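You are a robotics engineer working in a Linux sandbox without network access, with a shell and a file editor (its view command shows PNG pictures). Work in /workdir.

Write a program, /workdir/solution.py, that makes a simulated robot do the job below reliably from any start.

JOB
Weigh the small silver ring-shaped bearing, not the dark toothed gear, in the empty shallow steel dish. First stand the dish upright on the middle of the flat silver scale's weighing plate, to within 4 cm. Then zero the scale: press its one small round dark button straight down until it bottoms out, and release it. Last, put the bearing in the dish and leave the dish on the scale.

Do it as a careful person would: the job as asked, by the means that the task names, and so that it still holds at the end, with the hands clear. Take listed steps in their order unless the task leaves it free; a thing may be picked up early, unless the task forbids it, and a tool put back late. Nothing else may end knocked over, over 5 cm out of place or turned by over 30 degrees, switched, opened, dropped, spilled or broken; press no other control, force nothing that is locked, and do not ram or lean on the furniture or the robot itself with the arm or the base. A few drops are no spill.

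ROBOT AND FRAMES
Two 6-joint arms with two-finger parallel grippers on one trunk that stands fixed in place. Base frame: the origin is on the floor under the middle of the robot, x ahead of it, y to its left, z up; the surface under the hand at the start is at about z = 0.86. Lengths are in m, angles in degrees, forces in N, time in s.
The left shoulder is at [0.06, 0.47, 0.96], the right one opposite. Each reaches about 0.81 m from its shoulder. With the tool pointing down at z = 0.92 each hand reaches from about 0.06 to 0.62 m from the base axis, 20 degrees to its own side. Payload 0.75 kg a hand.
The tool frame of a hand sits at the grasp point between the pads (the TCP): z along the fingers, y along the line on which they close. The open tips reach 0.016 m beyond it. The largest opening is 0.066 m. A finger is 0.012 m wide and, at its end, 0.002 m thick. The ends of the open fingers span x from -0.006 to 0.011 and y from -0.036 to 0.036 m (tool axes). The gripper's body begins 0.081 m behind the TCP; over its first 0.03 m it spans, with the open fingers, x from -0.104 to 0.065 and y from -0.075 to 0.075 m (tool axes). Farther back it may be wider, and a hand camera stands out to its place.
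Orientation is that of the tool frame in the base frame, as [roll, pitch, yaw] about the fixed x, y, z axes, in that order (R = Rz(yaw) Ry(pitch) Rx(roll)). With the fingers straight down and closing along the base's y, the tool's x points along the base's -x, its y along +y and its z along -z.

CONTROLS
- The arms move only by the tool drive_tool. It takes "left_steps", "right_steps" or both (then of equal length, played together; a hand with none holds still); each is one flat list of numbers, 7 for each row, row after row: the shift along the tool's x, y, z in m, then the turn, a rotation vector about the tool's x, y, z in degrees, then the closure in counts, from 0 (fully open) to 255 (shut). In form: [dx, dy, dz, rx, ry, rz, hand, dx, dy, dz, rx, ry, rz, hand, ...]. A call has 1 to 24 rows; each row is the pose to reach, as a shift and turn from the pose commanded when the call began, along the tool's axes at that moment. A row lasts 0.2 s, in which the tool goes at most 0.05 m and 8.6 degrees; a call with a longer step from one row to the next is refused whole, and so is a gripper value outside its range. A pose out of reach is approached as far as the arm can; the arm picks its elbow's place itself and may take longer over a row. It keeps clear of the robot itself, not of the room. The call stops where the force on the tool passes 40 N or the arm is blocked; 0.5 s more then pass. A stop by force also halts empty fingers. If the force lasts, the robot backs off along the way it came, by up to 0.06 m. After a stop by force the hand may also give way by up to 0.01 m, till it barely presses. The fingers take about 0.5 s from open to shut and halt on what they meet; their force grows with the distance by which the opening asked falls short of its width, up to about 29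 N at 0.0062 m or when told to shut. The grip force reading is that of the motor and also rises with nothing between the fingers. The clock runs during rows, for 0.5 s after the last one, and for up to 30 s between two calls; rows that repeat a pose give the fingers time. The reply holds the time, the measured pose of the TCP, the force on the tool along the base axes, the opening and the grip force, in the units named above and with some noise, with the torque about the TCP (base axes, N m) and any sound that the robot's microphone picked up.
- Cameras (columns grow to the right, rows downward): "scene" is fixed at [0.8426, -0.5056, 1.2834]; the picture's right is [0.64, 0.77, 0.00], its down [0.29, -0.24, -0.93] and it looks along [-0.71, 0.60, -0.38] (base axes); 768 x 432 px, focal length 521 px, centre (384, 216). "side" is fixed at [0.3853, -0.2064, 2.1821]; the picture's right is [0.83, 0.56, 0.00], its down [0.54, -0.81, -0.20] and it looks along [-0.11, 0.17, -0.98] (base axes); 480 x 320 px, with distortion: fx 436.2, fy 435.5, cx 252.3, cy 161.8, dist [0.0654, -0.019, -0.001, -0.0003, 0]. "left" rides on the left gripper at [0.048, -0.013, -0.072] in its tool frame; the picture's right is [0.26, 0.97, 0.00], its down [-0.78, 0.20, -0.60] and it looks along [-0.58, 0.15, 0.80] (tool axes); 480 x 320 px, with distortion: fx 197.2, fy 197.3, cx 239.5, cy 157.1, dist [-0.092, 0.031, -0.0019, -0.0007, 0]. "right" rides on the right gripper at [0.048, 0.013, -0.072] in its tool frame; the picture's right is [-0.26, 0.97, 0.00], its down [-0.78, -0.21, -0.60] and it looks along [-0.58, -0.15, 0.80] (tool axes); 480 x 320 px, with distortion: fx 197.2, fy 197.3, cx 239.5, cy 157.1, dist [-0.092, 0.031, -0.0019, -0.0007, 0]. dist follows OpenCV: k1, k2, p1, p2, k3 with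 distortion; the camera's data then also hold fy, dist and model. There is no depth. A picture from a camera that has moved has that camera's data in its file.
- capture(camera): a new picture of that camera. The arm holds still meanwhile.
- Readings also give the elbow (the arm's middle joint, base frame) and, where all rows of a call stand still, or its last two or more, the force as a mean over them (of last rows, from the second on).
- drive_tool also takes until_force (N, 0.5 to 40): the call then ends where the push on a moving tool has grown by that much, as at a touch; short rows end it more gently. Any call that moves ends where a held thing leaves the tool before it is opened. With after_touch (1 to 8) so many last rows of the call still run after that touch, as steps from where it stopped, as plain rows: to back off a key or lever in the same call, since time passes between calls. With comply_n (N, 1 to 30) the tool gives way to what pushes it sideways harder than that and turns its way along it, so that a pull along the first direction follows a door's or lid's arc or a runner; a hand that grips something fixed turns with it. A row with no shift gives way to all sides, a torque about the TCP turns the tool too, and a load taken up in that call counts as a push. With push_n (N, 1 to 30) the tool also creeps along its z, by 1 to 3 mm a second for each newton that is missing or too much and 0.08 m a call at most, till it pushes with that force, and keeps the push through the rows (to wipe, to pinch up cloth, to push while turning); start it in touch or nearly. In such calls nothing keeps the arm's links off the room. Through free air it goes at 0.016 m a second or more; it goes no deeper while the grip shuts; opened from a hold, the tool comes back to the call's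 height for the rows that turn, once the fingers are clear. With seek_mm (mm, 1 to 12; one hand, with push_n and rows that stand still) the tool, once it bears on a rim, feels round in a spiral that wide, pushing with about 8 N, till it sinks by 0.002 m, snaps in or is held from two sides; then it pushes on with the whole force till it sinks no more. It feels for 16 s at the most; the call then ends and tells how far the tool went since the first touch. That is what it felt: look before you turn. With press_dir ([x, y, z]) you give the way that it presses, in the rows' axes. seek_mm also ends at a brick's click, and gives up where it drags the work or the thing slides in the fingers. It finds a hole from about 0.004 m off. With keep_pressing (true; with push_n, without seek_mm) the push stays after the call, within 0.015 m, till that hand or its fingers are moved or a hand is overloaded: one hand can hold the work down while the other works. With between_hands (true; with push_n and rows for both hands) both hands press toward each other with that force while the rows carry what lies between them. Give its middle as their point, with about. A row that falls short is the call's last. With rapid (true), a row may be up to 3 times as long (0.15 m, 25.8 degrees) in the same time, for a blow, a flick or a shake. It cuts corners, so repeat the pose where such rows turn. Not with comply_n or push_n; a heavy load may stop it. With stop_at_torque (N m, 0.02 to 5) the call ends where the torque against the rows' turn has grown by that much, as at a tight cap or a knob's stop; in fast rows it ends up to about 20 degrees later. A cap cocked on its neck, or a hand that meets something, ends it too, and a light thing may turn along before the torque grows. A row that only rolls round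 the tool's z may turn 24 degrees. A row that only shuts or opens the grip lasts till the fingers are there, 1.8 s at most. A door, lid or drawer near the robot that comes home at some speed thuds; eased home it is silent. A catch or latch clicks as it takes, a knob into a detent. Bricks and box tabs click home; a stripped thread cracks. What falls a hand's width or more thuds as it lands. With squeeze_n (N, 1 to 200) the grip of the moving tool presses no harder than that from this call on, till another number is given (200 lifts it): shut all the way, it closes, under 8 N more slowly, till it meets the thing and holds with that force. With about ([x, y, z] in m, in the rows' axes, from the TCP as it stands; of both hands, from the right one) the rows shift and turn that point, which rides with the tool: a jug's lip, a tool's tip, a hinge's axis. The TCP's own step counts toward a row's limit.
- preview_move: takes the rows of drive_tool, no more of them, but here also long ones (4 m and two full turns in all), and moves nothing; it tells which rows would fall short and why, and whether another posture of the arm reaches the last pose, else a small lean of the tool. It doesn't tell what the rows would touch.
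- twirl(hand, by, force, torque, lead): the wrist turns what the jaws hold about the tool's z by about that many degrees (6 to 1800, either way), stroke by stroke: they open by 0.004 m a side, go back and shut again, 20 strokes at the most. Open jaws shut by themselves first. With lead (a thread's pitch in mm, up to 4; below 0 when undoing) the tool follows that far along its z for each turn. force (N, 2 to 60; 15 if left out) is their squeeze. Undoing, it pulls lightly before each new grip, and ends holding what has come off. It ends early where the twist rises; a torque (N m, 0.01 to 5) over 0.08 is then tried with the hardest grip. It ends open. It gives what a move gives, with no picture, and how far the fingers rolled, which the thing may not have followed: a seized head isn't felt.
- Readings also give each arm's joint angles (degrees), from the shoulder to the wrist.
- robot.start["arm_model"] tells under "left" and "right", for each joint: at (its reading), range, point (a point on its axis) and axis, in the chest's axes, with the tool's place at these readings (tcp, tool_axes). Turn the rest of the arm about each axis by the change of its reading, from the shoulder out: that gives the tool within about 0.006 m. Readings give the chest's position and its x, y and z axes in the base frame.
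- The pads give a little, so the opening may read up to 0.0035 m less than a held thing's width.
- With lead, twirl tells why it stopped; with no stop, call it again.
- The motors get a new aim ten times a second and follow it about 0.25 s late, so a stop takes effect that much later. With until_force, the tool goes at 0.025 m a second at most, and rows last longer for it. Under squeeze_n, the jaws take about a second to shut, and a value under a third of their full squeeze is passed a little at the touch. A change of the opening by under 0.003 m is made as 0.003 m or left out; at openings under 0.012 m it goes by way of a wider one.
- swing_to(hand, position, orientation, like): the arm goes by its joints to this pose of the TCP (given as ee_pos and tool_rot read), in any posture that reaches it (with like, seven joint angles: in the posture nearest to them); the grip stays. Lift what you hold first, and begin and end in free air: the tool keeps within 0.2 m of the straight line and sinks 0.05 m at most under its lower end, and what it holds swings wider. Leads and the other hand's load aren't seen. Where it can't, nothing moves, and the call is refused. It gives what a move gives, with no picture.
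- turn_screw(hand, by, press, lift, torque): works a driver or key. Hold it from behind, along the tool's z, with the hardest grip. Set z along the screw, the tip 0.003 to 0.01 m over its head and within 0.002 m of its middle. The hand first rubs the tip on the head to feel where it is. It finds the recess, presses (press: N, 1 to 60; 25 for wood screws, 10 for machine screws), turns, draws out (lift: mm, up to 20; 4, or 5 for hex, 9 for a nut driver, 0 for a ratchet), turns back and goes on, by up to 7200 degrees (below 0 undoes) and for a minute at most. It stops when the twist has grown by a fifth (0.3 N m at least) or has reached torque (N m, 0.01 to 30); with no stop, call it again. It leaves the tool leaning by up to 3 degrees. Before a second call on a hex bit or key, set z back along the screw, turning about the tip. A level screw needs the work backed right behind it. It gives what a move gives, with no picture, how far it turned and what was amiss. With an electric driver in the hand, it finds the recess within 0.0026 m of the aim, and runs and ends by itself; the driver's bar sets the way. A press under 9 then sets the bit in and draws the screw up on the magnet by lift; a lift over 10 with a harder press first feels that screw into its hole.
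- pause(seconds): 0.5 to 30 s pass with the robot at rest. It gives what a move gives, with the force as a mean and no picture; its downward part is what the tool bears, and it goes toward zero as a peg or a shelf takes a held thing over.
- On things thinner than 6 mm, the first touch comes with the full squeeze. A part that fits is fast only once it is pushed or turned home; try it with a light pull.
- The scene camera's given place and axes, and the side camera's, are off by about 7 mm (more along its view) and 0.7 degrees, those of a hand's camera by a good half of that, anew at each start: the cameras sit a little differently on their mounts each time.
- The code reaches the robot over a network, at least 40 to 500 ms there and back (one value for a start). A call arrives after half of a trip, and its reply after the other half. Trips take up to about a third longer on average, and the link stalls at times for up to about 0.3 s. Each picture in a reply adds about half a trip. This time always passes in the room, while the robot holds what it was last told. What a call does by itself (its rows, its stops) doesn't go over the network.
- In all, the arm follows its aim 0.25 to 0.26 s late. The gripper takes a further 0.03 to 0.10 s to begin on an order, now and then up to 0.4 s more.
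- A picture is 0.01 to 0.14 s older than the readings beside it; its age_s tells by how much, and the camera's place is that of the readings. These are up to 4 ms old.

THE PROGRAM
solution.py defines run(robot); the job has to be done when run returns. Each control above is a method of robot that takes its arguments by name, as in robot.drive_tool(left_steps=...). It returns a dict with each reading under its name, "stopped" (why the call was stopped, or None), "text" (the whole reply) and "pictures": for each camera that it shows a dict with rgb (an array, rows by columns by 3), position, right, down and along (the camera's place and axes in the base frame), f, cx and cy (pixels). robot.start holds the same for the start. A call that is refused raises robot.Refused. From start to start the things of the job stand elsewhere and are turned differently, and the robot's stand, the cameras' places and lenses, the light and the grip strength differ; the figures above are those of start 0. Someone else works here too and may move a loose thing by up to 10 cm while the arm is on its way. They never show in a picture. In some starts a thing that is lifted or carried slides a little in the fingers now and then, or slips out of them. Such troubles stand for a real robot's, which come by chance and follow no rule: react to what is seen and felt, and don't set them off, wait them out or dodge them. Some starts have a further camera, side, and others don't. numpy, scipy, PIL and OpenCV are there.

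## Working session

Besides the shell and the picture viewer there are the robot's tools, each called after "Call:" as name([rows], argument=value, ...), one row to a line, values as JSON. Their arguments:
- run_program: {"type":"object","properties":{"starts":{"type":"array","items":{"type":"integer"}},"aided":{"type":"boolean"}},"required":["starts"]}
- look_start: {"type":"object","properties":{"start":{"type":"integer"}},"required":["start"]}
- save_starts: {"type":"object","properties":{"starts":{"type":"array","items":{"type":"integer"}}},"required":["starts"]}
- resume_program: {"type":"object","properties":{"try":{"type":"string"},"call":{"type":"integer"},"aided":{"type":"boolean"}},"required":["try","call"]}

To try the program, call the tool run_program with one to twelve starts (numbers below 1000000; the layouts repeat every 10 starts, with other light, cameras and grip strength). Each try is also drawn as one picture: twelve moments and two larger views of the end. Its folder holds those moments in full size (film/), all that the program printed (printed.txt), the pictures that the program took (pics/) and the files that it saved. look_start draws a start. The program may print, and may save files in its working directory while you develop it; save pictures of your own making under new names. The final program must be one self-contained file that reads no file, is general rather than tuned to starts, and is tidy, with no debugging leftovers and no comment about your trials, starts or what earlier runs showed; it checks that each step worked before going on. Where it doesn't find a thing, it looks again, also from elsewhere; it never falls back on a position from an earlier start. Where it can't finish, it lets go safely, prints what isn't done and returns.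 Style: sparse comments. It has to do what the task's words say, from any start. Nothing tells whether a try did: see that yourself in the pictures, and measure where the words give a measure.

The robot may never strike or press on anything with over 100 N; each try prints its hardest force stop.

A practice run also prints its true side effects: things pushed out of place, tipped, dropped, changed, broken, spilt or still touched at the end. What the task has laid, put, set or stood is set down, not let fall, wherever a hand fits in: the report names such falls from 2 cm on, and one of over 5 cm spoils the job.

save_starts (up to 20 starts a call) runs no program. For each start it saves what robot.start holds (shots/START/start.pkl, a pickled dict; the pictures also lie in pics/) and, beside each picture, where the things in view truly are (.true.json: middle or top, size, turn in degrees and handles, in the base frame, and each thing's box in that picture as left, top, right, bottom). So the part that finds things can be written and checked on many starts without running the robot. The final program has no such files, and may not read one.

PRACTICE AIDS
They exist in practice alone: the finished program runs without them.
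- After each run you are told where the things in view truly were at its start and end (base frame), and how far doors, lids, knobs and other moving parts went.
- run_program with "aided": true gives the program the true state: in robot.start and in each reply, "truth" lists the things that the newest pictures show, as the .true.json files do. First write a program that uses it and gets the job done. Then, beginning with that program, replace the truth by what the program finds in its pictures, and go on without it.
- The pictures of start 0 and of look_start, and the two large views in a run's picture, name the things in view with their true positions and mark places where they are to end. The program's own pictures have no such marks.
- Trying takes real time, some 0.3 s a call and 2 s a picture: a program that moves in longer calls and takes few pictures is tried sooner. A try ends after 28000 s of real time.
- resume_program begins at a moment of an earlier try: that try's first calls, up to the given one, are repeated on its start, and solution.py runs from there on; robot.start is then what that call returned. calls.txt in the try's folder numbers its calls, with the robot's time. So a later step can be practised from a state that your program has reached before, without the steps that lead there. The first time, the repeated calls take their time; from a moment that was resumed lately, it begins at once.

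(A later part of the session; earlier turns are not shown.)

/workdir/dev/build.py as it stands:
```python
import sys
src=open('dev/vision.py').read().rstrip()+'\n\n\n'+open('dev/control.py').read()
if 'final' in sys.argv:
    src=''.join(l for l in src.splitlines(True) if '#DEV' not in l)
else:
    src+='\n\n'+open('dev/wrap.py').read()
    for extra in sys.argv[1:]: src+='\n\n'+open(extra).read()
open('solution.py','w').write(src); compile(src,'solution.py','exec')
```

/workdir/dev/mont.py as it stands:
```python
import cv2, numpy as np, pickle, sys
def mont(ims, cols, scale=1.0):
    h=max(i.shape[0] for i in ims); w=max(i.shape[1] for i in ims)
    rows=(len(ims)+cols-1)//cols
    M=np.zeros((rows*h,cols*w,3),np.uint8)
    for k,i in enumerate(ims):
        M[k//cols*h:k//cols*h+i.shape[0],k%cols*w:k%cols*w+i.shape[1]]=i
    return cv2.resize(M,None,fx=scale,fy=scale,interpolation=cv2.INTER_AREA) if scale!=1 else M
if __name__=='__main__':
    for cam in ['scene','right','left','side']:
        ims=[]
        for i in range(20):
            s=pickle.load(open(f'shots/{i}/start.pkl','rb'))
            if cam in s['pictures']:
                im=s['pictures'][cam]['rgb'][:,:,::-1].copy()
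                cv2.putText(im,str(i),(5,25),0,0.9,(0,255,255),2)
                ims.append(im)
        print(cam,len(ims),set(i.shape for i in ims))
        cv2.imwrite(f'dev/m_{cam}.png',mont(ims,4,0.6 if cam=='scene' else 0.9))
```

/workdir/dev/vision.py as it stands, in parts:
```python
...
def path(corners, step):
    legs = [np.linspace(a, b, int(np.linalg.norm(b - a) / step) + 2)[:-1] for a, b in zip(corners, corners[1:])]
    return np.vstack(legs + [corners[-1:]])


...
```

Call:
run_program(starts=[566,1042,1060,1001,1033,1046,1007,1061,1058,1030,1077,1076], aided=false)

```text
start 566: the program ran to its end; ended at 141 s after 106 calls; force stops 0; side effects: none; picture: runs/017_start566/film.png
truly, at the start (base frame, m): steel parts dish middle [0.409, 0.25, 0.881], turned -85.0 degrees; parts scale pan top [0.388, -0.05, 0.878], turned -90.0 degrees; parts scale tare button middle [0.284, -0.105, 0.879], slid to -0.0 (shut 0.0, open 0.002); flanged bearing middle [0.25, -0.309, 0.864], turned -38.0 degrees; parts scale middle [0.37, -0.05, 0.869], turned -90.0 degrees; spur gear middle [0.44, -0.23, 0.866], turned -90.0 degrees; gear drawer middle [0.455, -0.01, 0.71], slid to 0.0 (shut 0.0, open 0.4); cap screw middle [0.537, -0.338, 0.864], turned -152.0 degrees; cap screw middle [0.564, -0.315, 0.864], turned -97.0 degrees; rubber test mat middle [0.655, -0.053, 0.861], turned -90.0 degrees
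truly, at the end (base frame, m): steel parts dish middle [0.394, -0.057, 0.899], turned -20.0 degrees; parts scale pan top [0.388, -0.05, 0.878], turned -90.0 degrees; parts scale tare button middle [0.284, -0.105, 0.879], slid to -0.0 (shut 0.0, open 0.002); flanged bearing middle [0.39, -0.058, 0.896], turned -39.0 degrees; spur gear middle [0.44, -0.23, 0.866], turned -90.0 degrees; cap screw middle [0.537, -0.338, 0.864], turned -152.0 degrees; parts scale middle [0.37, -0.05, 0.869], turned -90.0 degrees; cap screw middle [0.564, -0.315, 0.864], turned -97.0 degrees; cap screw middle [0.57, -0.387, 0.864], turned -42.0 degrees
truly, parts that move: parts scale tare button slides from 0 (shut) to 2 (open) mm: -0 at the start, -0 to 2 on the way, -0 at the end; gear drawer slides from 0 (shut) to 400 (open) mm: 0 at the start, 0 to 0 on the way, 0 at the end; wheel drawer slides from 0 (shut) to 400 (open) mm: 0 at the start, 0 to 0 on the way, 0 at the end
Done: the bearing lies in the dish on the zeroed scale.

start 1042: the program ran to its end; ended at 150 s after 105 calls; force stops 0; side effects: none; picture: runs/017_start1042/film.png
truly, at the start (base frame, m): steel parts dish middle [0.433, 0.147, 0.881], turned 141.0 degrees; parts scale pan top [0.388, -0.15, 0.878], turned -90.0 degrees; parts scale tare button middle [0.284, -0.205, 0.879], slid to -0.0 (shut 0.0, open 0.002); flanged bearing middle [0.279, -0.324, 0.864], turned 166.0 degrees; parts scale middle [0.37, -0.15, 0.869], turned -90.0 degrees; spur gear middle [0.44, -0.33, 0.866], turned -90.0 degrees; gear drawer middle [0.455, -0.11, 0.71], slid to 0.0 (shut 0.0, open 0.4)
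truly, at the end (base frame, m): steel parts dish middle [0.392, -0.156, 0.899], turned 143.0 degrees; parts scale pan top [0.388, -0.15, 0.878], turned -90.0 degrees; parts scale tare button middle [0.284, -0.205, 0.879], slid to -0.0 (shut 0.0, open 0.002); flanged bearing middle [0.393, -0.156, 0.896], turned 164.0 degrees; spur gear middle [0.44, -0.33, 0.866], turned -90.0 degrees; parts scale middle [0.37, -0.15, 0.869], turned -90.0 degrees; cap screw middle [0.537, -0.438, 0.864], turned -152.0 degrees; cap screw middle [0.564, -0.415, 0.864], turned -97.0 degrees; cap screw middle [0.57, -0.487, 0.864], turned -42.0 degrees
truly, parts that move: parts scale tare button slides from 0 (shut) to 2 (open) mm: -0 at the start, -0 to 2 on the way, -0 at the end; gear drawer slides from 0 (shut) to 400 (open) mm: 0 at the start, 0 to 0 on the way, 0 at the end; wheel drawer slides from 0 (shut) to 400 (open) mm: 0 at the start, 0 to 0 on the way, 0 at the end
Done: the bearing lies in the dish on the zeroed scale.

start 1060: the program ran to its end; ended at 159 s after 107 calls; force stops 0; side effects: none; picture: runs/017_start1060/film.png
truly, at the start (base frame, m): steel parts dish middle [0.391, 0.199, 0.881], turned -58.0 degrees; parts scale pan top [0.388, -0.1, 0.878], turned -90.0 degrees; parts scale tare button middle [0.284, -0.155, 0.879], slid to -0.0 (shut 0.0, open 0.002); flanged bearing middle [0.384, -0.257, 0.864], turned -32.0 degrees; parts scale middle [0.37, -0.1, 0.869], turned -90.0 degrees; spur gear middle [0.44, -0.28, 0.866], turned -90.0 degrees
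truly, at the end (base frame, m): steel parts dish middle [0.395, -0.097, 0.899], turned -58.0 degrees; parts scale pan top [0.388, -0.1, 0.878], turned -90.0 degrees; parts scale tare button middle [0.284, -0.155, 0.879], slid to -0.0 (shut 0.0, open 0.002); flanged bearing middle [0.392, -0.098, 0.896], turned -31.0 degrees; spur gear middle [0.44, -0.28, 0.866], turned -90.0 degrees; parts scale middle [0.37, -0.1, 0.869], turned -90.0 degrees; cap screw middle [0.537, -0.388, 0.864], turned -152.0 degrees; cap screw middle [0.564, -0.365, 0.864], turned -97.0 degrees; cap screw middle [0.57, -0.437, 0.864], turned -42.0 degrees
truly, parts that move: parts scale tare button slides from 0 (shut) to 2 (open) mm: -0 at the start, -0 to 2 on the way, -0 at the end; gear drawer slides from 0 (shut) to 400 (open) mm: 0 at the start, 0 to 0 on the way, 0 at the end; wheel drawer slides from 0 (shut) to 400 (open) mm: 0 at the start, 0 to 0 on the way, 0 at the end
Done: the bearing lies in the dish on the zeroed scale.

start 1001: the program ran to its end; ended at 138 s after 105 calls; force stops 0; side effects: none; picture: runs/017_start1001/film.png
truly, at the start (base frame, m): steel parts dish middle [0.326, 0.229, 0.881], turned -70.0 degrees; parts scale pan top [0.388, -0.1, 0.878], turned -90.0 degrees; parts scale tare button middle [0.284, -0.155, 0.879], slid to -0.0 (shut 0.0, open 0.002); flanged bearing middle [0.267, -0.356, 0.864], turned 180.0 degrees; parts scale middle [0.37, -0.1, 0.869], turned -90.0 degrees; spur gear middle [0.44, -0.28, 0.866], turned -90.0 degrees; cap screw middle [0.537, -0.388, 0.864], turned -152.0 degrees; cap screw middle [0.564, -0.365, 0.864], turned -97.0 degrees; rubber test mat middle [0.655, -0.103, 0.861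], turned -90.0 degrees; cap screw middle [0.57, -0.437, 0.864], turned -42.0 degrees
truly, at the end (base frame, m): steel parts dish middle [0.392, -0.105, 0.899], turned -71.0 degrees; parts scale pan top [0.388, -0.1, 0.878], turned -90.0 degrees; parts scale tare button middle [0.284, -0.155, 0.879], slid to -0.0 (shut 0.0, open 0.002); flanged bearing middle [0.391, -0.104, 0.896], turned 168.0 degrees; spur gear middle [0.44, -0.28, 0.866], turned -90.0 degrees; parts scale middle [0.37, -0.1, 0.869], turned -90.0 degrees; cap screw middle [0.537, -0.388, 0.864], turned -152.0 degrees; cap screw middle [0.564, -0.365, 0.864], turned -97.0 degrees; cap screw middle [0.57, -0.437, 0.864], turned -42.0 degrees
truly, parts that move: parts scale tare button slides from 0 (shut) to 2 (open) mm: -0 at the start, -0 to 2 on the way, -0 at the end; gear drawer slides from 0 (shut) to 400 (open) mm: 0 at the start, 0 to 0 on the way, 0 at the end; wheel drawer slides from 0 (shut) to 400 (open) mm: 0 at the start, 0 to 0 on the way, 0 at the end
Done: the bearing lies in the dish on the zeroed scale.

start 1033: the program ran to its end; ended at 184 s after 104 calls; force stops 0; side effects: none; picture: runs/017_start1033/film.png
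truly, at the start (base frame, m): steel parts dish middle [0.417, 0.089, 0.881], turned -8.0 degrees; parts scale pan top [0.438, -0.1, 0.878], turned -90.0 degrees; parts scale tare button middle [0.334, -0.155, 0.879], slid to -0.0 (shut 0.0, open 0.002); flanged bearing middle [0.361, -0.277, 0.864], turned 32.0 degrees; parts scale middle [0.42, -0.1, 0.869], turned -90.0 degrees; spur gear middle [0.49, -0.28, 0.866], turned -90.0 degrees; cap screw middle [0.587, -0.388, 0.864], turned -152.0 degrees; cap screw middle [0.614, -0.365, 0.864], turned -97.0 degrees; gear drawer middle [0.505, -0.06, 0.71], slid to 0.0 (shut 0.0, open 0.4)
truly, at the end (base frame, m): steel parts dish middle [0.446, -0.1, 0.899], turned -5.0 degrees; parts scale pan top [0.438, -0.1, 0.878], turned -90.0 degrees; parts scale tare button middle [0.334, -0.155, 0.879], slid to -0.0 (shut 0.0, open 0.002); flanged bearing middle [0.443, -0.101, 0.896], turned 29.0 degrees; spur gear middle [0.49, -0.28, 0.866], turned -90.0 degrees; parts scale middle [0.42, -0.1, 0.869], turned -90.0 degrees; cap screw middle [0.587, -0.388, 0.864], turned -152.0 degrees; cap screw middle [0.614, -0.365, 0.864], turned -97.0 degrees; cap screw middle [0.62, -0.437, 0.864], turned -42.0 degrees
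truly, parts that move: parts scale tare button slides from 0 (shut) to 2 (open) mm: -0 at the start, -0 to 2 on the way, -0 at the end; gear drawer slides from 0 (shut) to 400 (open) mm: 0 at the start, 0 to 0 on the way, 0 at the end; wheel drawer slides from 0 (shut) to 400 (open) mm: 0 at the start, 0 to 0 on the way, 0 at the end
Done: the bearing lies in the dish on the zeroed scale.

start 1046: the program ran to its end; ended at 145 s after 106 calls; force stops 0; side effects: none; picture: runs/017_start1046/film.png
truly, at the start (base frame, m): steel parts dish middle [0.409, 0.25, 0.881], turned -85.0 degrees; parts scale pan top [0.388, -0.05, 0.878], turned -90.0 degrees; parts scale tare button middle [0.284, -0.105, 0.879], slid to -0.0 (shut 0.0, open 0.002); flanged bearing middle [0.25, -0.309, 0.864], turned -38.0 degrees; parts scale middle [0.37, -0.05, 0.869], turned -90.0 degrees; spur gear middle [0.44, -0.23, 0.866], turned -90.0 degrees; cap screw middle [0.537, -0.338, 0.864], turned -152.0 degrees; cap screw middle [0.564, -0.315, 0.864], turned -97.0 degrees; cap screw middle [0.57, -0.387, 0.864], turned -42.0 degrees; rubber test mat middle [0.655, -0.053, 0.861], turned -90.0 degrees; gear drawer middle [0.455, -0.01, 0.71], slid to 0.0 (shut 0.0, open 0.4)
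truly, at the end (base frame, m): steel parts dish middle [0.393, -0.058, 0.899], turned -93.0 degrees; parts scale pan top [0.388, -0.05, 0.878], turned -90.0 degrees; parts scale tare button middle [0.284, -0.105, 0.879], slid to -0.0 (shut 0.0, open 0.002); flanged bearing middle [0.394, -0.057, 0.896], turned -38.0 degrees; spur gear middle [0.44, -0.23, 0.866], turned -90.0 degrees; cap screw middle [0.537, -0.338, 0.864], turned -152.0 degrees; parts scale middle [0.37, -0.05, 0.869], turned -90.0 degrees; cap screw middle [0.564, -0.315, 0.864], turned -97.0 degrees; cap screw middle [0.57, -0.387, 0.864], turned -42.0 degrees
truly, parts that move: parts scale tare button slides from 0 (shut) to 2 (open) mm: -0 at the start, -0 to 2 on the way, -0 at the end; gear drawer slides from 0 (shut) to 400 (open) mm: 0 at the start, 0 to 0 on the way, 0 at the end; wheel drawer slides from 0 (shut) to 400 (open) mm: 0 at the start, 0 to 0 on the way, 0 at the end
Done: the bearing lies in the dish on the zeroed scale.

start 1007: the program ran to its end; ended at 160 s after 104 calls; force stops 0; side effects: none; picture: runs/017_start1007/film.png
truly, at the start (base frame, m): steel parts dish middle [0.331, 0.186, 0.881], turned 6.0 degrees; parts scale pan top [0.388, -0.1, 0.878], turned -90.0 degrees; parts scale tare button middle [0.284, -0.155, 0.879], slid to -0.0 (shut 0.0, open 0.002); flanged bearing middle [0.362, -0.31, 0.864], turned 87.0 degrees; parts scale middle [0.37, -0.1, 0.869], turned -90.0 degrees; spur gear middle [0.44, -0.28, 0.866], turned -90.0 degrees; cap screw middle [0.537, -0.388, 0.864], turned -152.0 degrees; cap screw middle [0.564, -0.365, 0.864], turned -97.0 degrees; rubber test mat middle [0.655, -0.103, 0.861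], turned -90.0 degrees; gear drawer middle [0.455, -0.06, 0.71], slid to 0.0 (shut 0.0, open 0.4); cap screw middle [0.57, -0.437, 0.864], turned -42.0 degrees
truly, at the end (base frame, m): steel parts dish middle [0.399, -0.102, 0.899], turned 8.0 degrees; parts scale pan top [0.388, -0.1, 0.878], turned -90.0 degrees; parts scale tare button middle [0.284, -0.155, 0.879], slid to -0.0 (shut 0.0, open 0.002); flanged bearing middle [0.399, -0.102, 0.896], turned 87.0 degrees; spur gear middle [0.44, -0.28, 0.866], turned -90.0 degrees; parts scale middle [0.37, -0.1, 0.869], turned -90.0 degrees; cap screw middle [0.537, -0.388, 0.864], turned -152.0 degrees; cap screw middle [0.564, -0.365, 0.864], turned -97.0 degrees; cap screw middle [0.57, -0.437, 0.864], turned -42.0 degrees
truly, parts that move: parts scale tare button slides from 0 (shut) to 2 (open) mm: -0 at the start, -0 to 2 on the way, -0 at the end; gear drawer slides from 0 (shut) to 400 (open) mm: 0 at the start, 0 to 0 on the way, 0 at the end; wheel drawer slides from 0 (shut) to 400 (open) mm: 0 at the start, 0 to 0 on the way, 0 at the end
Done: the bearing lies in the dish on the zeroed scale.

start 1061: the program ran to its end; ended at 141 s after 104 calls; force stops 0; side effects: none; picture: runs/017_start1061/film.png
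truly, at the start (base frame, m): steel parts dish middle [0.326, 0.229, 0.881], turned -70.0 degrees; parts scale pan top [0.388, -0.1, 0.878], turned -90.0 degrees; parts scale tare button middle [0.284, -0.155, 0.879], slid to -0.0 (shut 0.0, open 0.002); flanged bearing middle [0.267, -0.356, 0.864], turned 180.0 degrees; parts scale middle [0.37, -0.1, 0.869], turned -90.0 degrees; spur gear middle [0.44, -0.28, 0.866], turned -90.0 degrees; cap screw middle [0.537, -0.388, 0.864], turned -152.0 degrees; cap screw middle [0.564, -0.365, 0.864], turned -97.0 degrees; rubber test mat middle [0.655, -0.103, 0.861], turned -90.0 degrees; gear drawer middle [0.455, -0.06, 0.71], slid to 0.0 (shut 0.0, open 0.4)
truly, at the end (base frame, m): steel parts dish middle [0.395, -0.103, 0.899], turned -72.0 degrees; parts scale pan top [0.388, -0.1, 0.878], turned -90.0 degrees; parts scale tare button middle [0.284, -0.155, 0.879], slid to -0.0 (shut 0.0, open 0.002); flanged bearing middle [0.395, -0.102, 0.896], turned 169.0 degrees; spur gear middle [0.44, -0.28, 0.866], turned -90.0 degrees; parts scale middle [0.37, -0.1, 0.869], turned -90.0 degrees; cap screw middle [0.537, -0.388, 0.864], turned -152.0 degrees; cap screw middle [0.564, -0.365, 0.864], turned -97.0 degrees; cap screw middle [0.57, -0.437, 0.864], turned -42.0 degrees
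truly, parts that move: parts scale tare button slides from 0 (shut) to 2 (open) mm: -0 at the start, -0 to 2 on the way, -0 at the end; gear drawer slides from 0 (shut) to 400 (open) mm: 0 at the start, 0 to 0 on the way, 0 at the end; wheel drawer slides from 0 (shut) to 400 (open) mm: 0 at the start, 0 to 0 on the way, 0 at the end
Done: the bearing lies in the dish on the zeroed scale.

start 1058: the program ran to its end; ended at 182 s after 105 calls; force stops 0; side effects: none; picture: runs/017_start1058/film.png
truly, at the start (base frame, m): steel parts dish middle [0.347, 0.212, 0.881], turned 8.0 degrees; parts scale pan top [0.388, -0.1, 0.878], turned -90.0 degrees; parts scale tare button middle [0.284, -0.155, 0.879], slid to -0.0 (shut 0.0, open 0.002); flanged bearing middle [0.279, -0.222, 0.864], turned -11.0 degrees; parts scale middle [0.37, -0.1, 0.869], turned -90.0 degrees; spur gear middle [0.44, -0.28, 0.866], turned -90.0 degrees; gear drawer middle [0.455, -0.06, 0.71], slid to 0.0 (shut 0.0, open 0.4); cap screw middle [0.564, -0.365, 0.864], turned -97.0 degrees; rubber test mat middle [0.655, -0.103, 0.861], turned -90.0 degrees
truly, at the end (base frame, m): steel parts dish middle [0.392, -0.101, 0.899], turned 4.0 degrees; parts scale pan top [0.388, -0.1, 0.878], turned -90.0 degrees; parts scale tare button middle [0.284, -0.155, 0.879], slid to -0.0 (shut 0.0, open 0.002); flanged bearing middle [0.393, -0.102, 0.896], turned -2.0 degrees; spur gear middle [0.44, -0.28, 0.866], turned -90.0 degrees; parts scale middle [0.37, -0.1, 0.869], turned -90.0 degrees; cap screw middle [0.537, -0.388, 0.864], turned -152.0 degrees; cap screw middle [0.564, -0.365, 0.864], turned -97.0 degrees; cap screw middle [0.57, -0.437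, 0.864], turned -42.0 degrees
truly, parts that move: parts scale tare button slides from 0 (shut) to 2 (open) mm: -0 at the start, -0 to 2 on the way, -0 at the end; gear drawer slides from 0 (shut) to 400 (open) mm: 0 at the start, 0 to 0 on the way, 0 at the end
Done: the bearing lies in the dish on the zeroed scale.

start 1030: the program ran to its end; ended at 169 s after 106 calls; force stops 0; side effects: none; picture: runs/017_start1030/film.png
truly, at the start (base frame, m): steel parts dish middle [0.391, 0.199, 0.881], turned -58.0 degrees; parts scale pan top [0.388, -0.1, 0.878], turned -90.0 degrees; parts scale tare button middle [0.284, -0.155, 0.879], slid to -0.0 (shut 0.0, open 0.002); flanged bearing middle [0.384, -0.257, 0.864], turned -32.0 degrees; parts scale middle [0.37, -0.1, 0.869], turned -90.0 degrees; spur gear middle [0.44, -0.28, 0.866], turned -90.0 degrees; gear drawer middle [0.455, -0.06, 0.71], slid to 0.0 (shut 0.0, open 0.4); rubber test mat middle [0.655, -0.103, 0.861], turned -90.0 degrees
truly, at the end (base frame, m): steel parts dish middle [0.399, -0.097, 0.899], turned -53.0 degrees; parts scale pan top [0.388, -0.1, 0.878], turned -90.0 degrees; parts scale tare button middle [0.284, -0.155, 0.879], slid to -0.0 (shut 0.0, open 0.002); flanged bearing middle [0.403, -0.097, 0.896], turned -32.0 degrees; spur gear middle [0.44, -0.28, 0.866], turned -90.0 degrees; parts scale middle [0.37, -0.1, 0.869], turned -90.0 degrees; cap screw middle [0.537, -0.388, 0.864], turned -152.0 degrees; cap screw middle [0.564, -0.365, 0.864], turned -97.0 degrees; cap screw middle [0.57, -0.437, 0.864], turned -42.0 degrees
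truly, parts that move: parts scale tare button slides from 0 (shut) to 2 (open) mm: -0 at the start, -0 to 2 on the way, -0 at the end; gear drawer slides from 0 (shut) to 400 (open) mm: 0 at the start, 0 to 0 on the way, 0 at the end
Done: the bearing lies in the dish on the zeroed scale.

start 1077: the program ran to its end; ended at 147 s after 109 calls; force stops 0; side effects: none; picture: runs/017_start1077/film.png
truly, at the start (base frame, m): steel parts dish middle [0.331, 0.186, 0.881], turned 6.0 degrees; parts scale pan top [0.388, -0.1, 0.878], turned -90.0 degrees; parts scale tare button middle [0.284, -0.155, 0.879], slid to -0.0 (shut 0.0, open 0.002); flanged bearing middle [0.362, -0.31, 0.864], turned 87.0 degrees; parts scale middle [0.37, -0.1, 0.869], turned -90.0 degrees; spur gear middle [0.44, -0.28, 0.866], turned -90.0 degrees; gear drawer middle [0.455, -0.06, 0.71], slid to 0.0 (shut 0.0, open 0.4); cap screw middle [0.537, -0.388, 0.864], turned -152.0 degrees; cap screw middle [0.564, -0.365, 0.864], turned -97.0 degrees
truly, at the end (base frame, m): steel parts dish middle [0.401, -0.099, 0.899], turned 7.0 degrees; parts scale pan top [0.388, -0.1, 0.878], turned -90.0 degrees; parts scale tare button middle [0.284, -0.155, 0.879], slid to -0.0 (shut 0.0, open 0.002); flanged bearing middle [0.4, -0.101, 0.896], turned 86.0 degrees; spur gear middle [0.44, -0.28, 0.866], turned -90.0 degrees; parts scale middle [0.37, -0.1, 0.869], turned -90.0 degrees; cap screw middle [0.537, -0.388, 0.864], turned -152.0 degrees; cap screw middle [0.564, -0.365, 0.864], turned -97.0 degrees; cap screw middle [0.57, -0.437, 0.864], turned -42.0 degrees
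truly, parts that move: parts scale tare button slides from 0 (shut) to 2 (open) mm: -0 at the start, -0 to 2 on the way, -0 at the end; gear drawer slides from 0 (shut) to 400 (open) mm: 0 at the start, 0 to 0 on the way, 0 at the end
Done: the bearing lies in the dish on the zeroed scale.

start 1076: the program ran to its end; ended at 150 s after 107 calls; force stops 0; side effects: none; picture: runs/017_start1076/film.png
truly, at the start (base frame, m): steel parts dish middle [0.409, 0.25, 0.881], turned -85.0 degrees; parts scale pan top [0.388, -0.05, 0.878], turned -90.0 degrees; parts scale tare button middle [0.284, -0.105, 0.879], slid to -0.0 (shut 0.0, open 0.002); flanged bearing middle [0.25, -0.309, 0.864], turned -38.0 degrees; parts scale middle [0.37, -0.05, 0.869], turned -90.0 degrees; spur gear middle [0.44, -0.23, 0.866], turned -90.0 degrees; gear drawer middle [0.455, -0.01, 0.71], slid to 0.0 (shut 0.0, open 0.4); cap screw middle [0.537, -0.338, 0.864], turned -152.0 degrees; cap screw middle [0.564, -0.315, 0.864], turned -97.0 degrees
truly, at the end (base frame, m): steel parts dish middle [0.393, -0.056, 0.899], turned -93.0 degrees; parts scale pan top [0.388, -0.05, 0.878], turned -90.0 degrees; parts scale tare button middle [0.284, -0.105, 0.879], slid to -0.0 (shut 0.0, open 0.002); flanged bearing middle [0.395, -0.057, 0.896], turned -36.0 degrees; spur gear middle [0.44, -0.23, 0.866], turned -90.0 degrees; cap screw middle [0.537, -0.338, 0.864], turned -152.0 degrees; parts scale middle [0.37, -0.05, 0.869], turned -90.0 degrees; cap screw middle [0.564, -0.315, 0.864], turned -97.0 degrees; cap screw middle [0.57, -0.387, 0.864], turned -42.0 degrees
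truly, parts that move: parts scale tare button slides from 0 (shut) to 2 (open) mm: -0 at the start, -0 to 2 on the way, -0 at the end; gear drawer slides from 0 (shut) to 400 (open) mm: 0 at the start, 0 to 0 on the way, 0 at the end; wheel drawer slides from 0 (shut) to 400 (open) mm: 0 at the start, 0 to 0 on the way, 0 at the end
Done: the bearing lies in the dish on the zeroed scale.
```

```bash
cd /workdir && python - <<'E'
import cv2, numpy as np, glob, sys
sys.path.insert(0,'dev')
from mont import mont
ims=[]
for f in sorted(glob.glob("runs/017_start566/pics/*.png")):
    if '000_' in f: continue
    im=cv2.resize(cv2.imread(f),(360,240),interpolation=cv2.INTER_AREA); cv2.putText(im,f.split('/')[-1][:-4],(5,230),0,0.6,(0,255,255),2); ims.append(im)
cv2.imwrite("dev/v.png",mont(ims,4))
E
sed -n 1,50p runs/017_start566/calls.txt | tr '\n' ';'
```

```text
1 12.9 s drive_tool;2 13.8 s drive_tool;3 13.9 s capture;4 16.2 s drive_tool;5 17.9 s drive_tool;6 18.0 s capture;7 21.4 s drive_tool;8 21.4 s capture;9 24.1 s drive_tool;10 24.2 s capture;11 27.0 s drive_tool;12 28.2 s drive_tool;13 28.2 s capture;14 30.1 s drive_tool;15 31.0 s drive_tool;16 32.0 s drive_tool;17 33.0 s drive_tool;18 33.9 s drive_tool;19 34.9 s drive_tool;20 35.9 s drive_tool;21 36.9 s drive_tool;22 37.8 s drive_tool;23 38.8 s drive_tool;24 39.8 s drive_tool;25 41.5 s drive_tool;26 43.3 s drive_tool;27 44.4 s drive_tool;28 45.8 s drive_tool;29 47.3 s drive_tool;30 48.7 s drive_tool;31 50.2 s drive_tool;32 51.8 s drive_tool;33 52.7 s drive_tool;34 53.7 s drive_tool;35 54.7 s drive_tool;36 55.6 s drive_tool;37 56.6 s drive_tool;38 57.5 s drive_tool;39 60.1 s drive_tool;40 61.9 s drive_tool;41 63.4 s drive_tool;42 64.6 s drive_tool;43 67.3 s drive_tool;44 69.7 s drive_tool;45 69.8 s capture;46 71.7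 s drive_tool;47 72.7 s drive_tool;48 72.7 s capture;49 73.9 s drive_tool;50 74.9 s drive_tool;
```

View /workdir/dev/v.png

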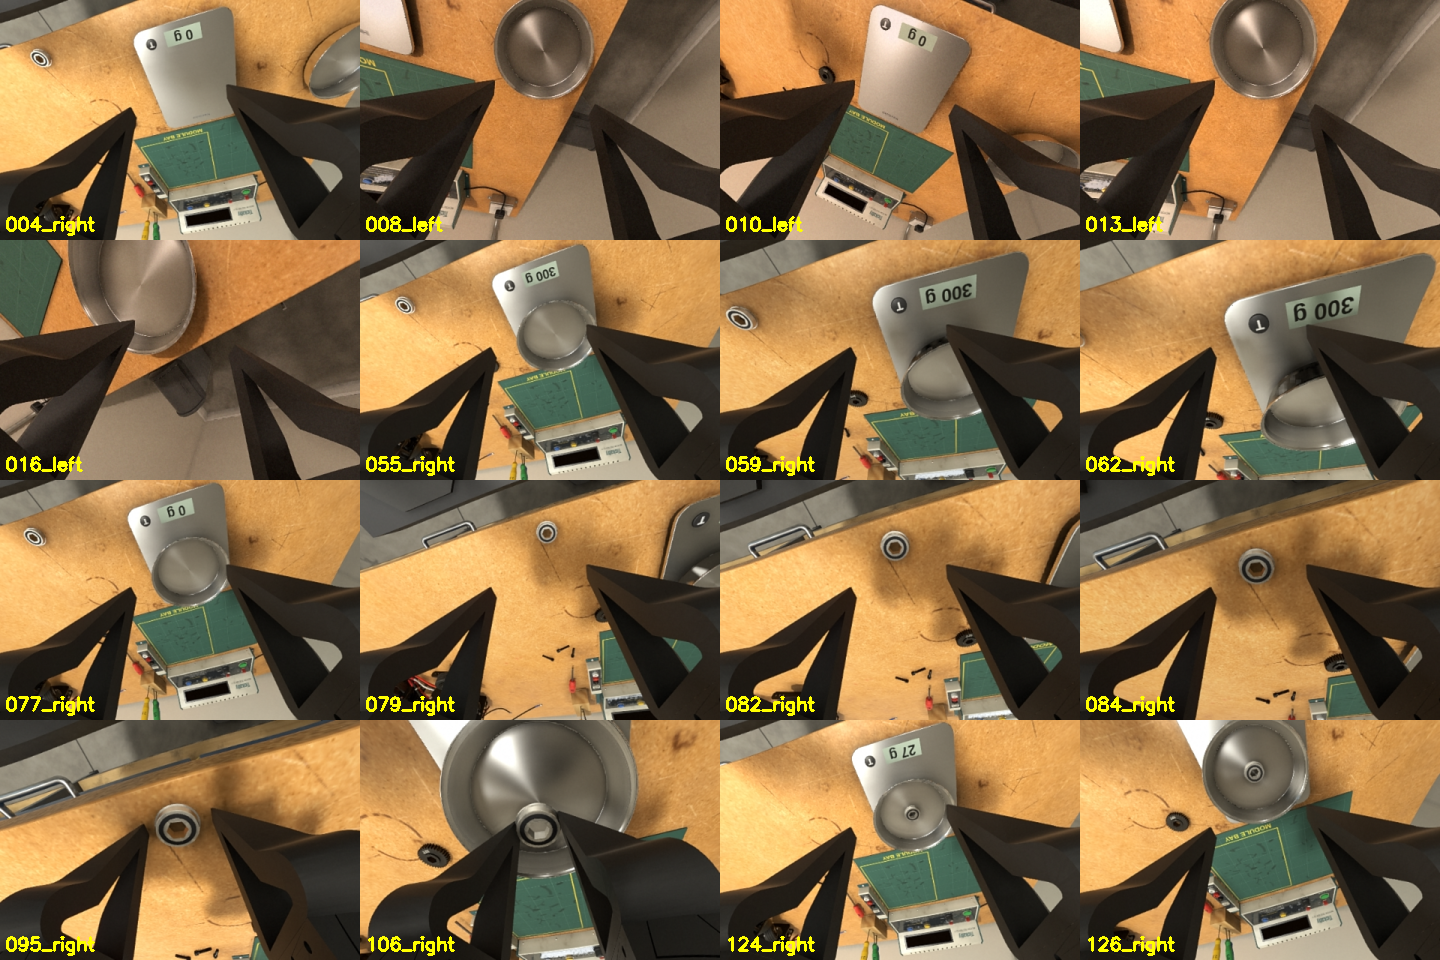

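View /workdir/runs/017_start566/film.png

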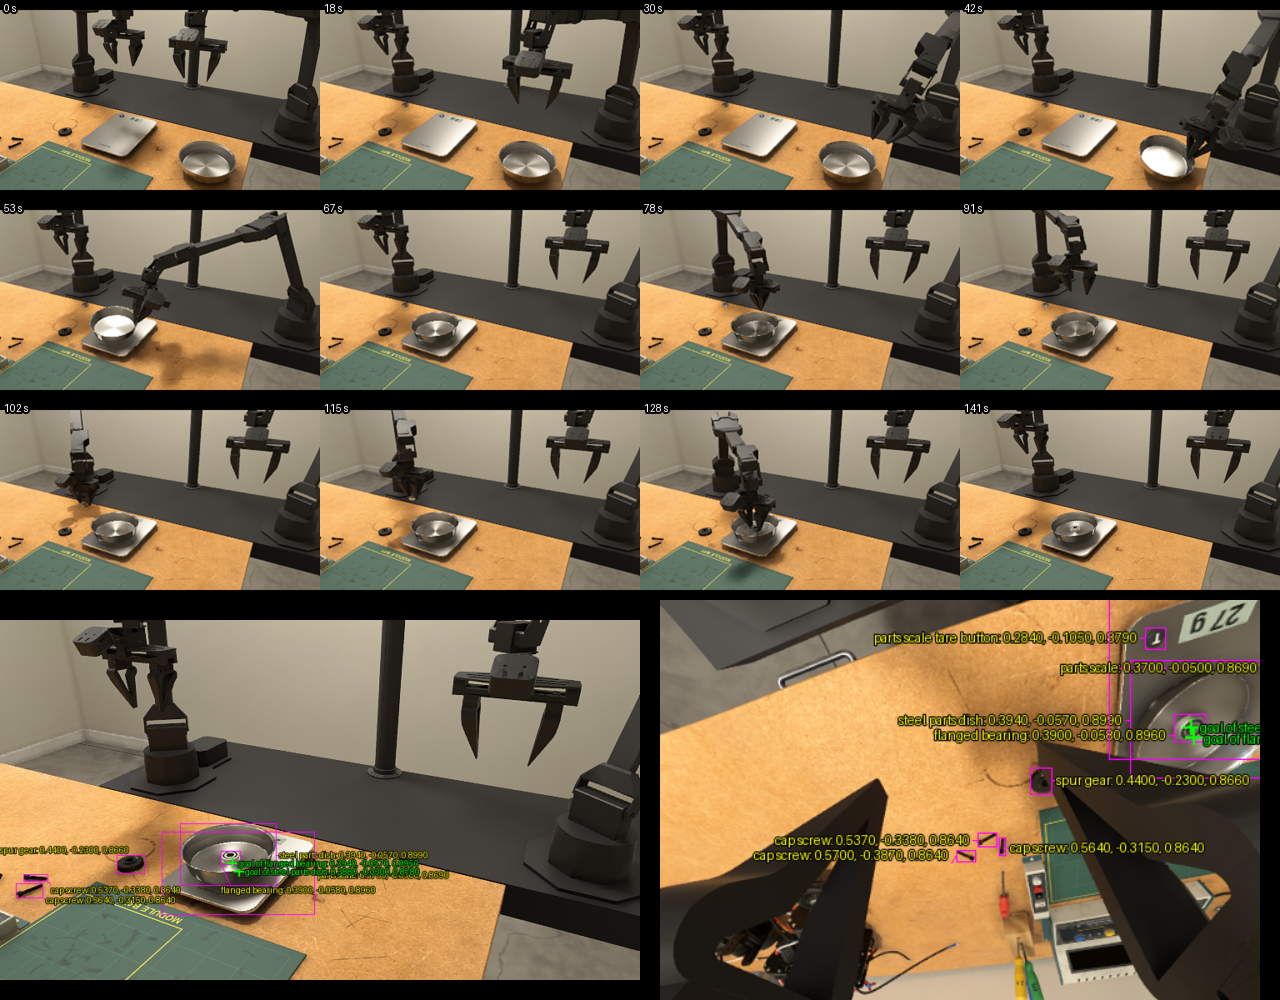

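```bash
cd /workdir && ls runs/017_start566/film runs/017_start1046/film runs/017_start1076/film && python - <<'E'
import cv2, numpy as np, glob, sys
sys.path.insert(0,'dev')
from mont import mont
ims=[]
for r in ('566','1046','1076'):
    fs=sorted(glob.glob(f"runs/017_start{r}/film/*"))
    for f in fs[2:5]:
        im=cv2.imread(f); h,w=im.shape[:2]; im=cv2.resize(im[h//3:,w//4:],(480,240)); cv2.putText(im,r+' '+f.split('/')[-1],(5,20),0,0.6,(0,255,255),2); ims.append(im)
cv2.imwrite("dev/v.png",mont(ims,3))
E
```

```text
runs/017_start1046/film:
00_0s.png
01_20s.png
02_32s.png
03_44s.png
04_54s.png
05_66s.png
06_84s.png
07_96s.png
08_108s.png
09_120s.png
10_134s.png
11_145s.png

runs/017_start1076/film:
00_0s.png
01_20s.png
02_33s.png
03_43s.png
04_56s.png
05_67s.png
06_86s.png
07_98s.png
08_111s.png
09_124s.png
10_139s.png
11_150s.png

runs/017_start566/film:
00_0s.png
01_18s.png
02_30s.png
03_42s.png
04_53s.png
05_67s.png
06_78s.png
07_91s.png
08_102s.png
09_115s.png
10_128s.png
11_141s.png
```

View /workdir/dev/v.png

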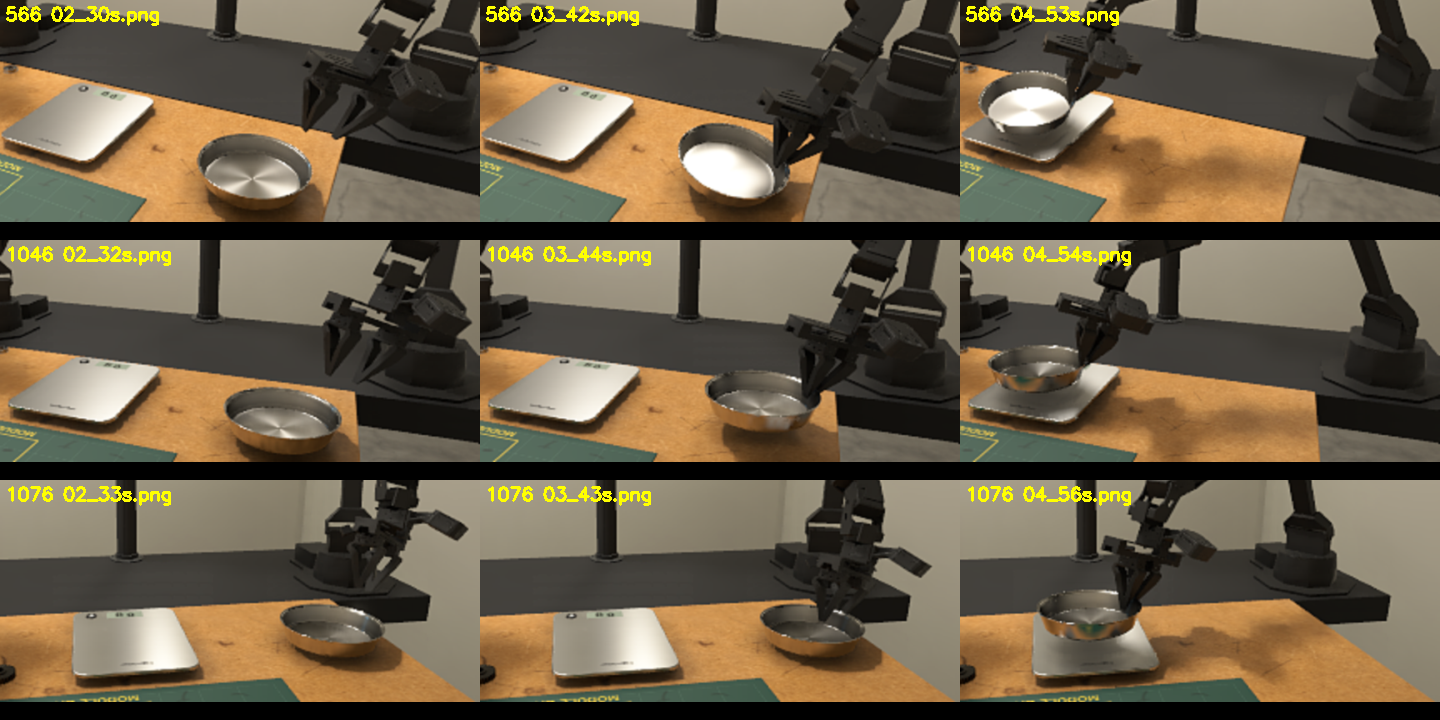

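```bash
cd /workdir && cp solution.py dev/solution_017.py && python dev/build.py && cat dev/droop.py | head -40; cat dev/summ.py | head -30
```

```text
import sys,glob,pickle,numpy as np
from scipy.spatial.transform import Rotation as Ro
for run in sorted(sum([glob.glob(a) for a in sys.argv[1:]],[])):
    L=pickle.load(open(run+'/log.pkl','rb')); ref=None; out=[]
    for e in L:
        if e[0]!='move' or 'place_dish' not in e[1]: continue
        h,o=e[2],e[3]; R=Ro.from_euler('xyz',o[h+'_tool_rot'],degrees=True).as_matrix(); tip=np.array(o[h+'_ee_pos'])+0.016*R[:,2]
        d=[t for t in o.get('truth',[]) if t['name']=='steel parts dish']
        if not d: continue
        d=d[0]; lean=np.degrees(np.arccos(-R[2,2]))
        if 'grasp' in e[1]:
            if out: print('    ',out); out=[]
            ref=d['centre'][2]-tip[2]; print(run,h,'grasp w',o[h+'_grip_width'],'lean %.0f'%lean,'tilt',d['tilt'],'tip-c',((tip-d['centre'])*1000).round(0), 'r %.1f'%(1000*np.hypot(*(tip-d['centre'])[:2])))
        elif ref is not None and o[h+'_grip_width']<0.01 and 'lower' not in e[1]:
            out.append((round(lean),d['tilt'],round(1000*(d['centre'][2]-tip[2]-ref)),o[h+'_grip_width'],d['foot_top_z'][0]))
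    print('    ',out)
import sys,glob,pickle,numpy as np
from scipy.spatial.transform import Rotation as Ro
N=('steel parts dish','flanged bearing','parts scale','spur gear')
for run in sorted(sum([glob.glob(a) for a in sys.argv[1:]],[])):
    L=pickle.load(open(run+'/log.pkl','rb')); pos={}; ev=[]; foot=[]; tilt=[]; bz=[]; fm={}; sc={}; free=0; rel=[]; prev=None; lastw='start'; wd=[]; btn=None
    for e in L:
        if e[0]=='cap': lastw=e[1]
        if e[0]=='find' and lastw!='start':
            k=e[1][0]+('c' if 'confirm' in lastw else '')
            sc.setdefault(k,[]).append(e[3]['score'] if e[3] else 0)
        if e[0] not in('move','cap'): continue
        o=e[3]; w=e[1]; T={}
        for t in o.get('truth',[]):
            if t['name'] in N and t['centre'][2]>0.8: T[t['name']]=t
        h=e[2]; held=e[0]=='move' and o[h+'_grip_width']<0.035 and 'press' not in w
        for n,t in T.items():
            c=np.array(t['centre'])
            if n in pos and np.linalg.norm(c-pos[n])>0.006 and not(held and n in N[:2]): ev.append((n.split()[-1],w.split('/')[0]+'/'+w.split('/')[-2],((c-pos[n])*1000).round().astype(int).tolist()))
            pos[n]=c
        if e[0]!='move': continue
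        f=o[h+'_wrist_force']
        if 'lower' in w or w=='press_button/drive': k=w.split('/')[0][:6]; fm[k]=max(fm.get(k,0),f[2])
        else: free=max(free,np.linalg.norm(f))
        if 'grasp' in w: wd.append(o[h+'_grip_width'])
        if w=='press_button/drive':
            b=[t for t in o.get('truth',[]) if 'button' in t['name']]; btn=(b and b[0]['now'],'click' in o['text'])
        if 'place_dish/carry' in w and N[0] in T: foot.append(T[N[0]]['foot_top_z'][0]); tilt.append(T[N[0]]['tilt'])
        if 'put_bearing/carry' in w and N[1] in T: bz.append(T[N[1]]['foot_top_z'][0])
        if w in('place_dish/open_to/drive','put_bearing/open_to/drive') and prev is not None and prev[1]:
            t=prev[0].get(N[w[1]=='u']); rel.append(t and (t['foot_top_z'][0],t['tilt']))
```

Call:
run_program(starts=[566], aided=true)

```text
start 566: the program ran to its end; ended at 142 s after 109 calls; force stops 0; side effects: none; picture: runs/018_start566/film.png
truly, at the start (base frame, m): steel parts dish middle [0.409, 0.25, 0.881], turned -85.0 degrees; parts scale pan top [0.388, -0.05, 0.878], turned -90.0 degrees; parts scale tare button middle [0.284, -0.105, 0.879], slid to -0.0 (shut 0.0, open 0.002); flanged bearing middle [0.25, -0.309, 0.864], turned -38.0 degrees; parts scale middle [0.37, -0.05, 0.869], turned -90.0 degrees; spur gear middle [0.44, -0.23, 0.866], turned -90.0 degrees; gear drawer middle [0.455, -0.01, 0.71], slid to 0.0 (shut 0.0, open 0.4); cap screw middle [0.537, -0.338, 0.864], turned -152.0 degrees; cap screw middle [0.564, -0.315, 0.864], turned -97.0 degrees; rubber test mat middle [0.655, -0.053, 0.861], turned -90.0 degrees
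truly, at the end (base frame, m): steel parts dish middle [0.393, -0.058, 0.899], turned -92.0 degrees; parts scale pan top [0.388, -0.05, 0.878], turned -90.0 degrees; parts scale tare button middle [0.284, -0.105, 0.879], slid to -0.0 (shut 0.0, open 0.002); flanged bearing middle [0.393, -0.058, 0.896], turned -37.0 degrees; spur gear middle [0.44, -0.23, 0.866], turned -90.0 degrees; cap screw middle [0.537, -0.338, 0.864], turned -152.0 degrees; parts scale middle [0.37, -0.05, 0.869], turned -90.0 degrees; cap screw middle [0.564, -0.315, 0.864], turned -97.0 degrees; cap screw middle [0.57, -0.387, 0.864], turned -42.0 degrees
truly, parts that move: parts scale tare button slides from 0 (shut) to 2 (open) mm: -0 at the start, -0 to 2 on the way, -0 at the end; gear drawer slides from 0 (shut) to 400 (open) mm: 0 at the start, 0 to 0 on the way, 0 at the end; wheel drawer slides from 0 (shut) to 400 (open) mm: 0 at the start, 0 to 0 on the way, 0 at the end
Done: the bearing lies in the dish on the zeroed scale.
```

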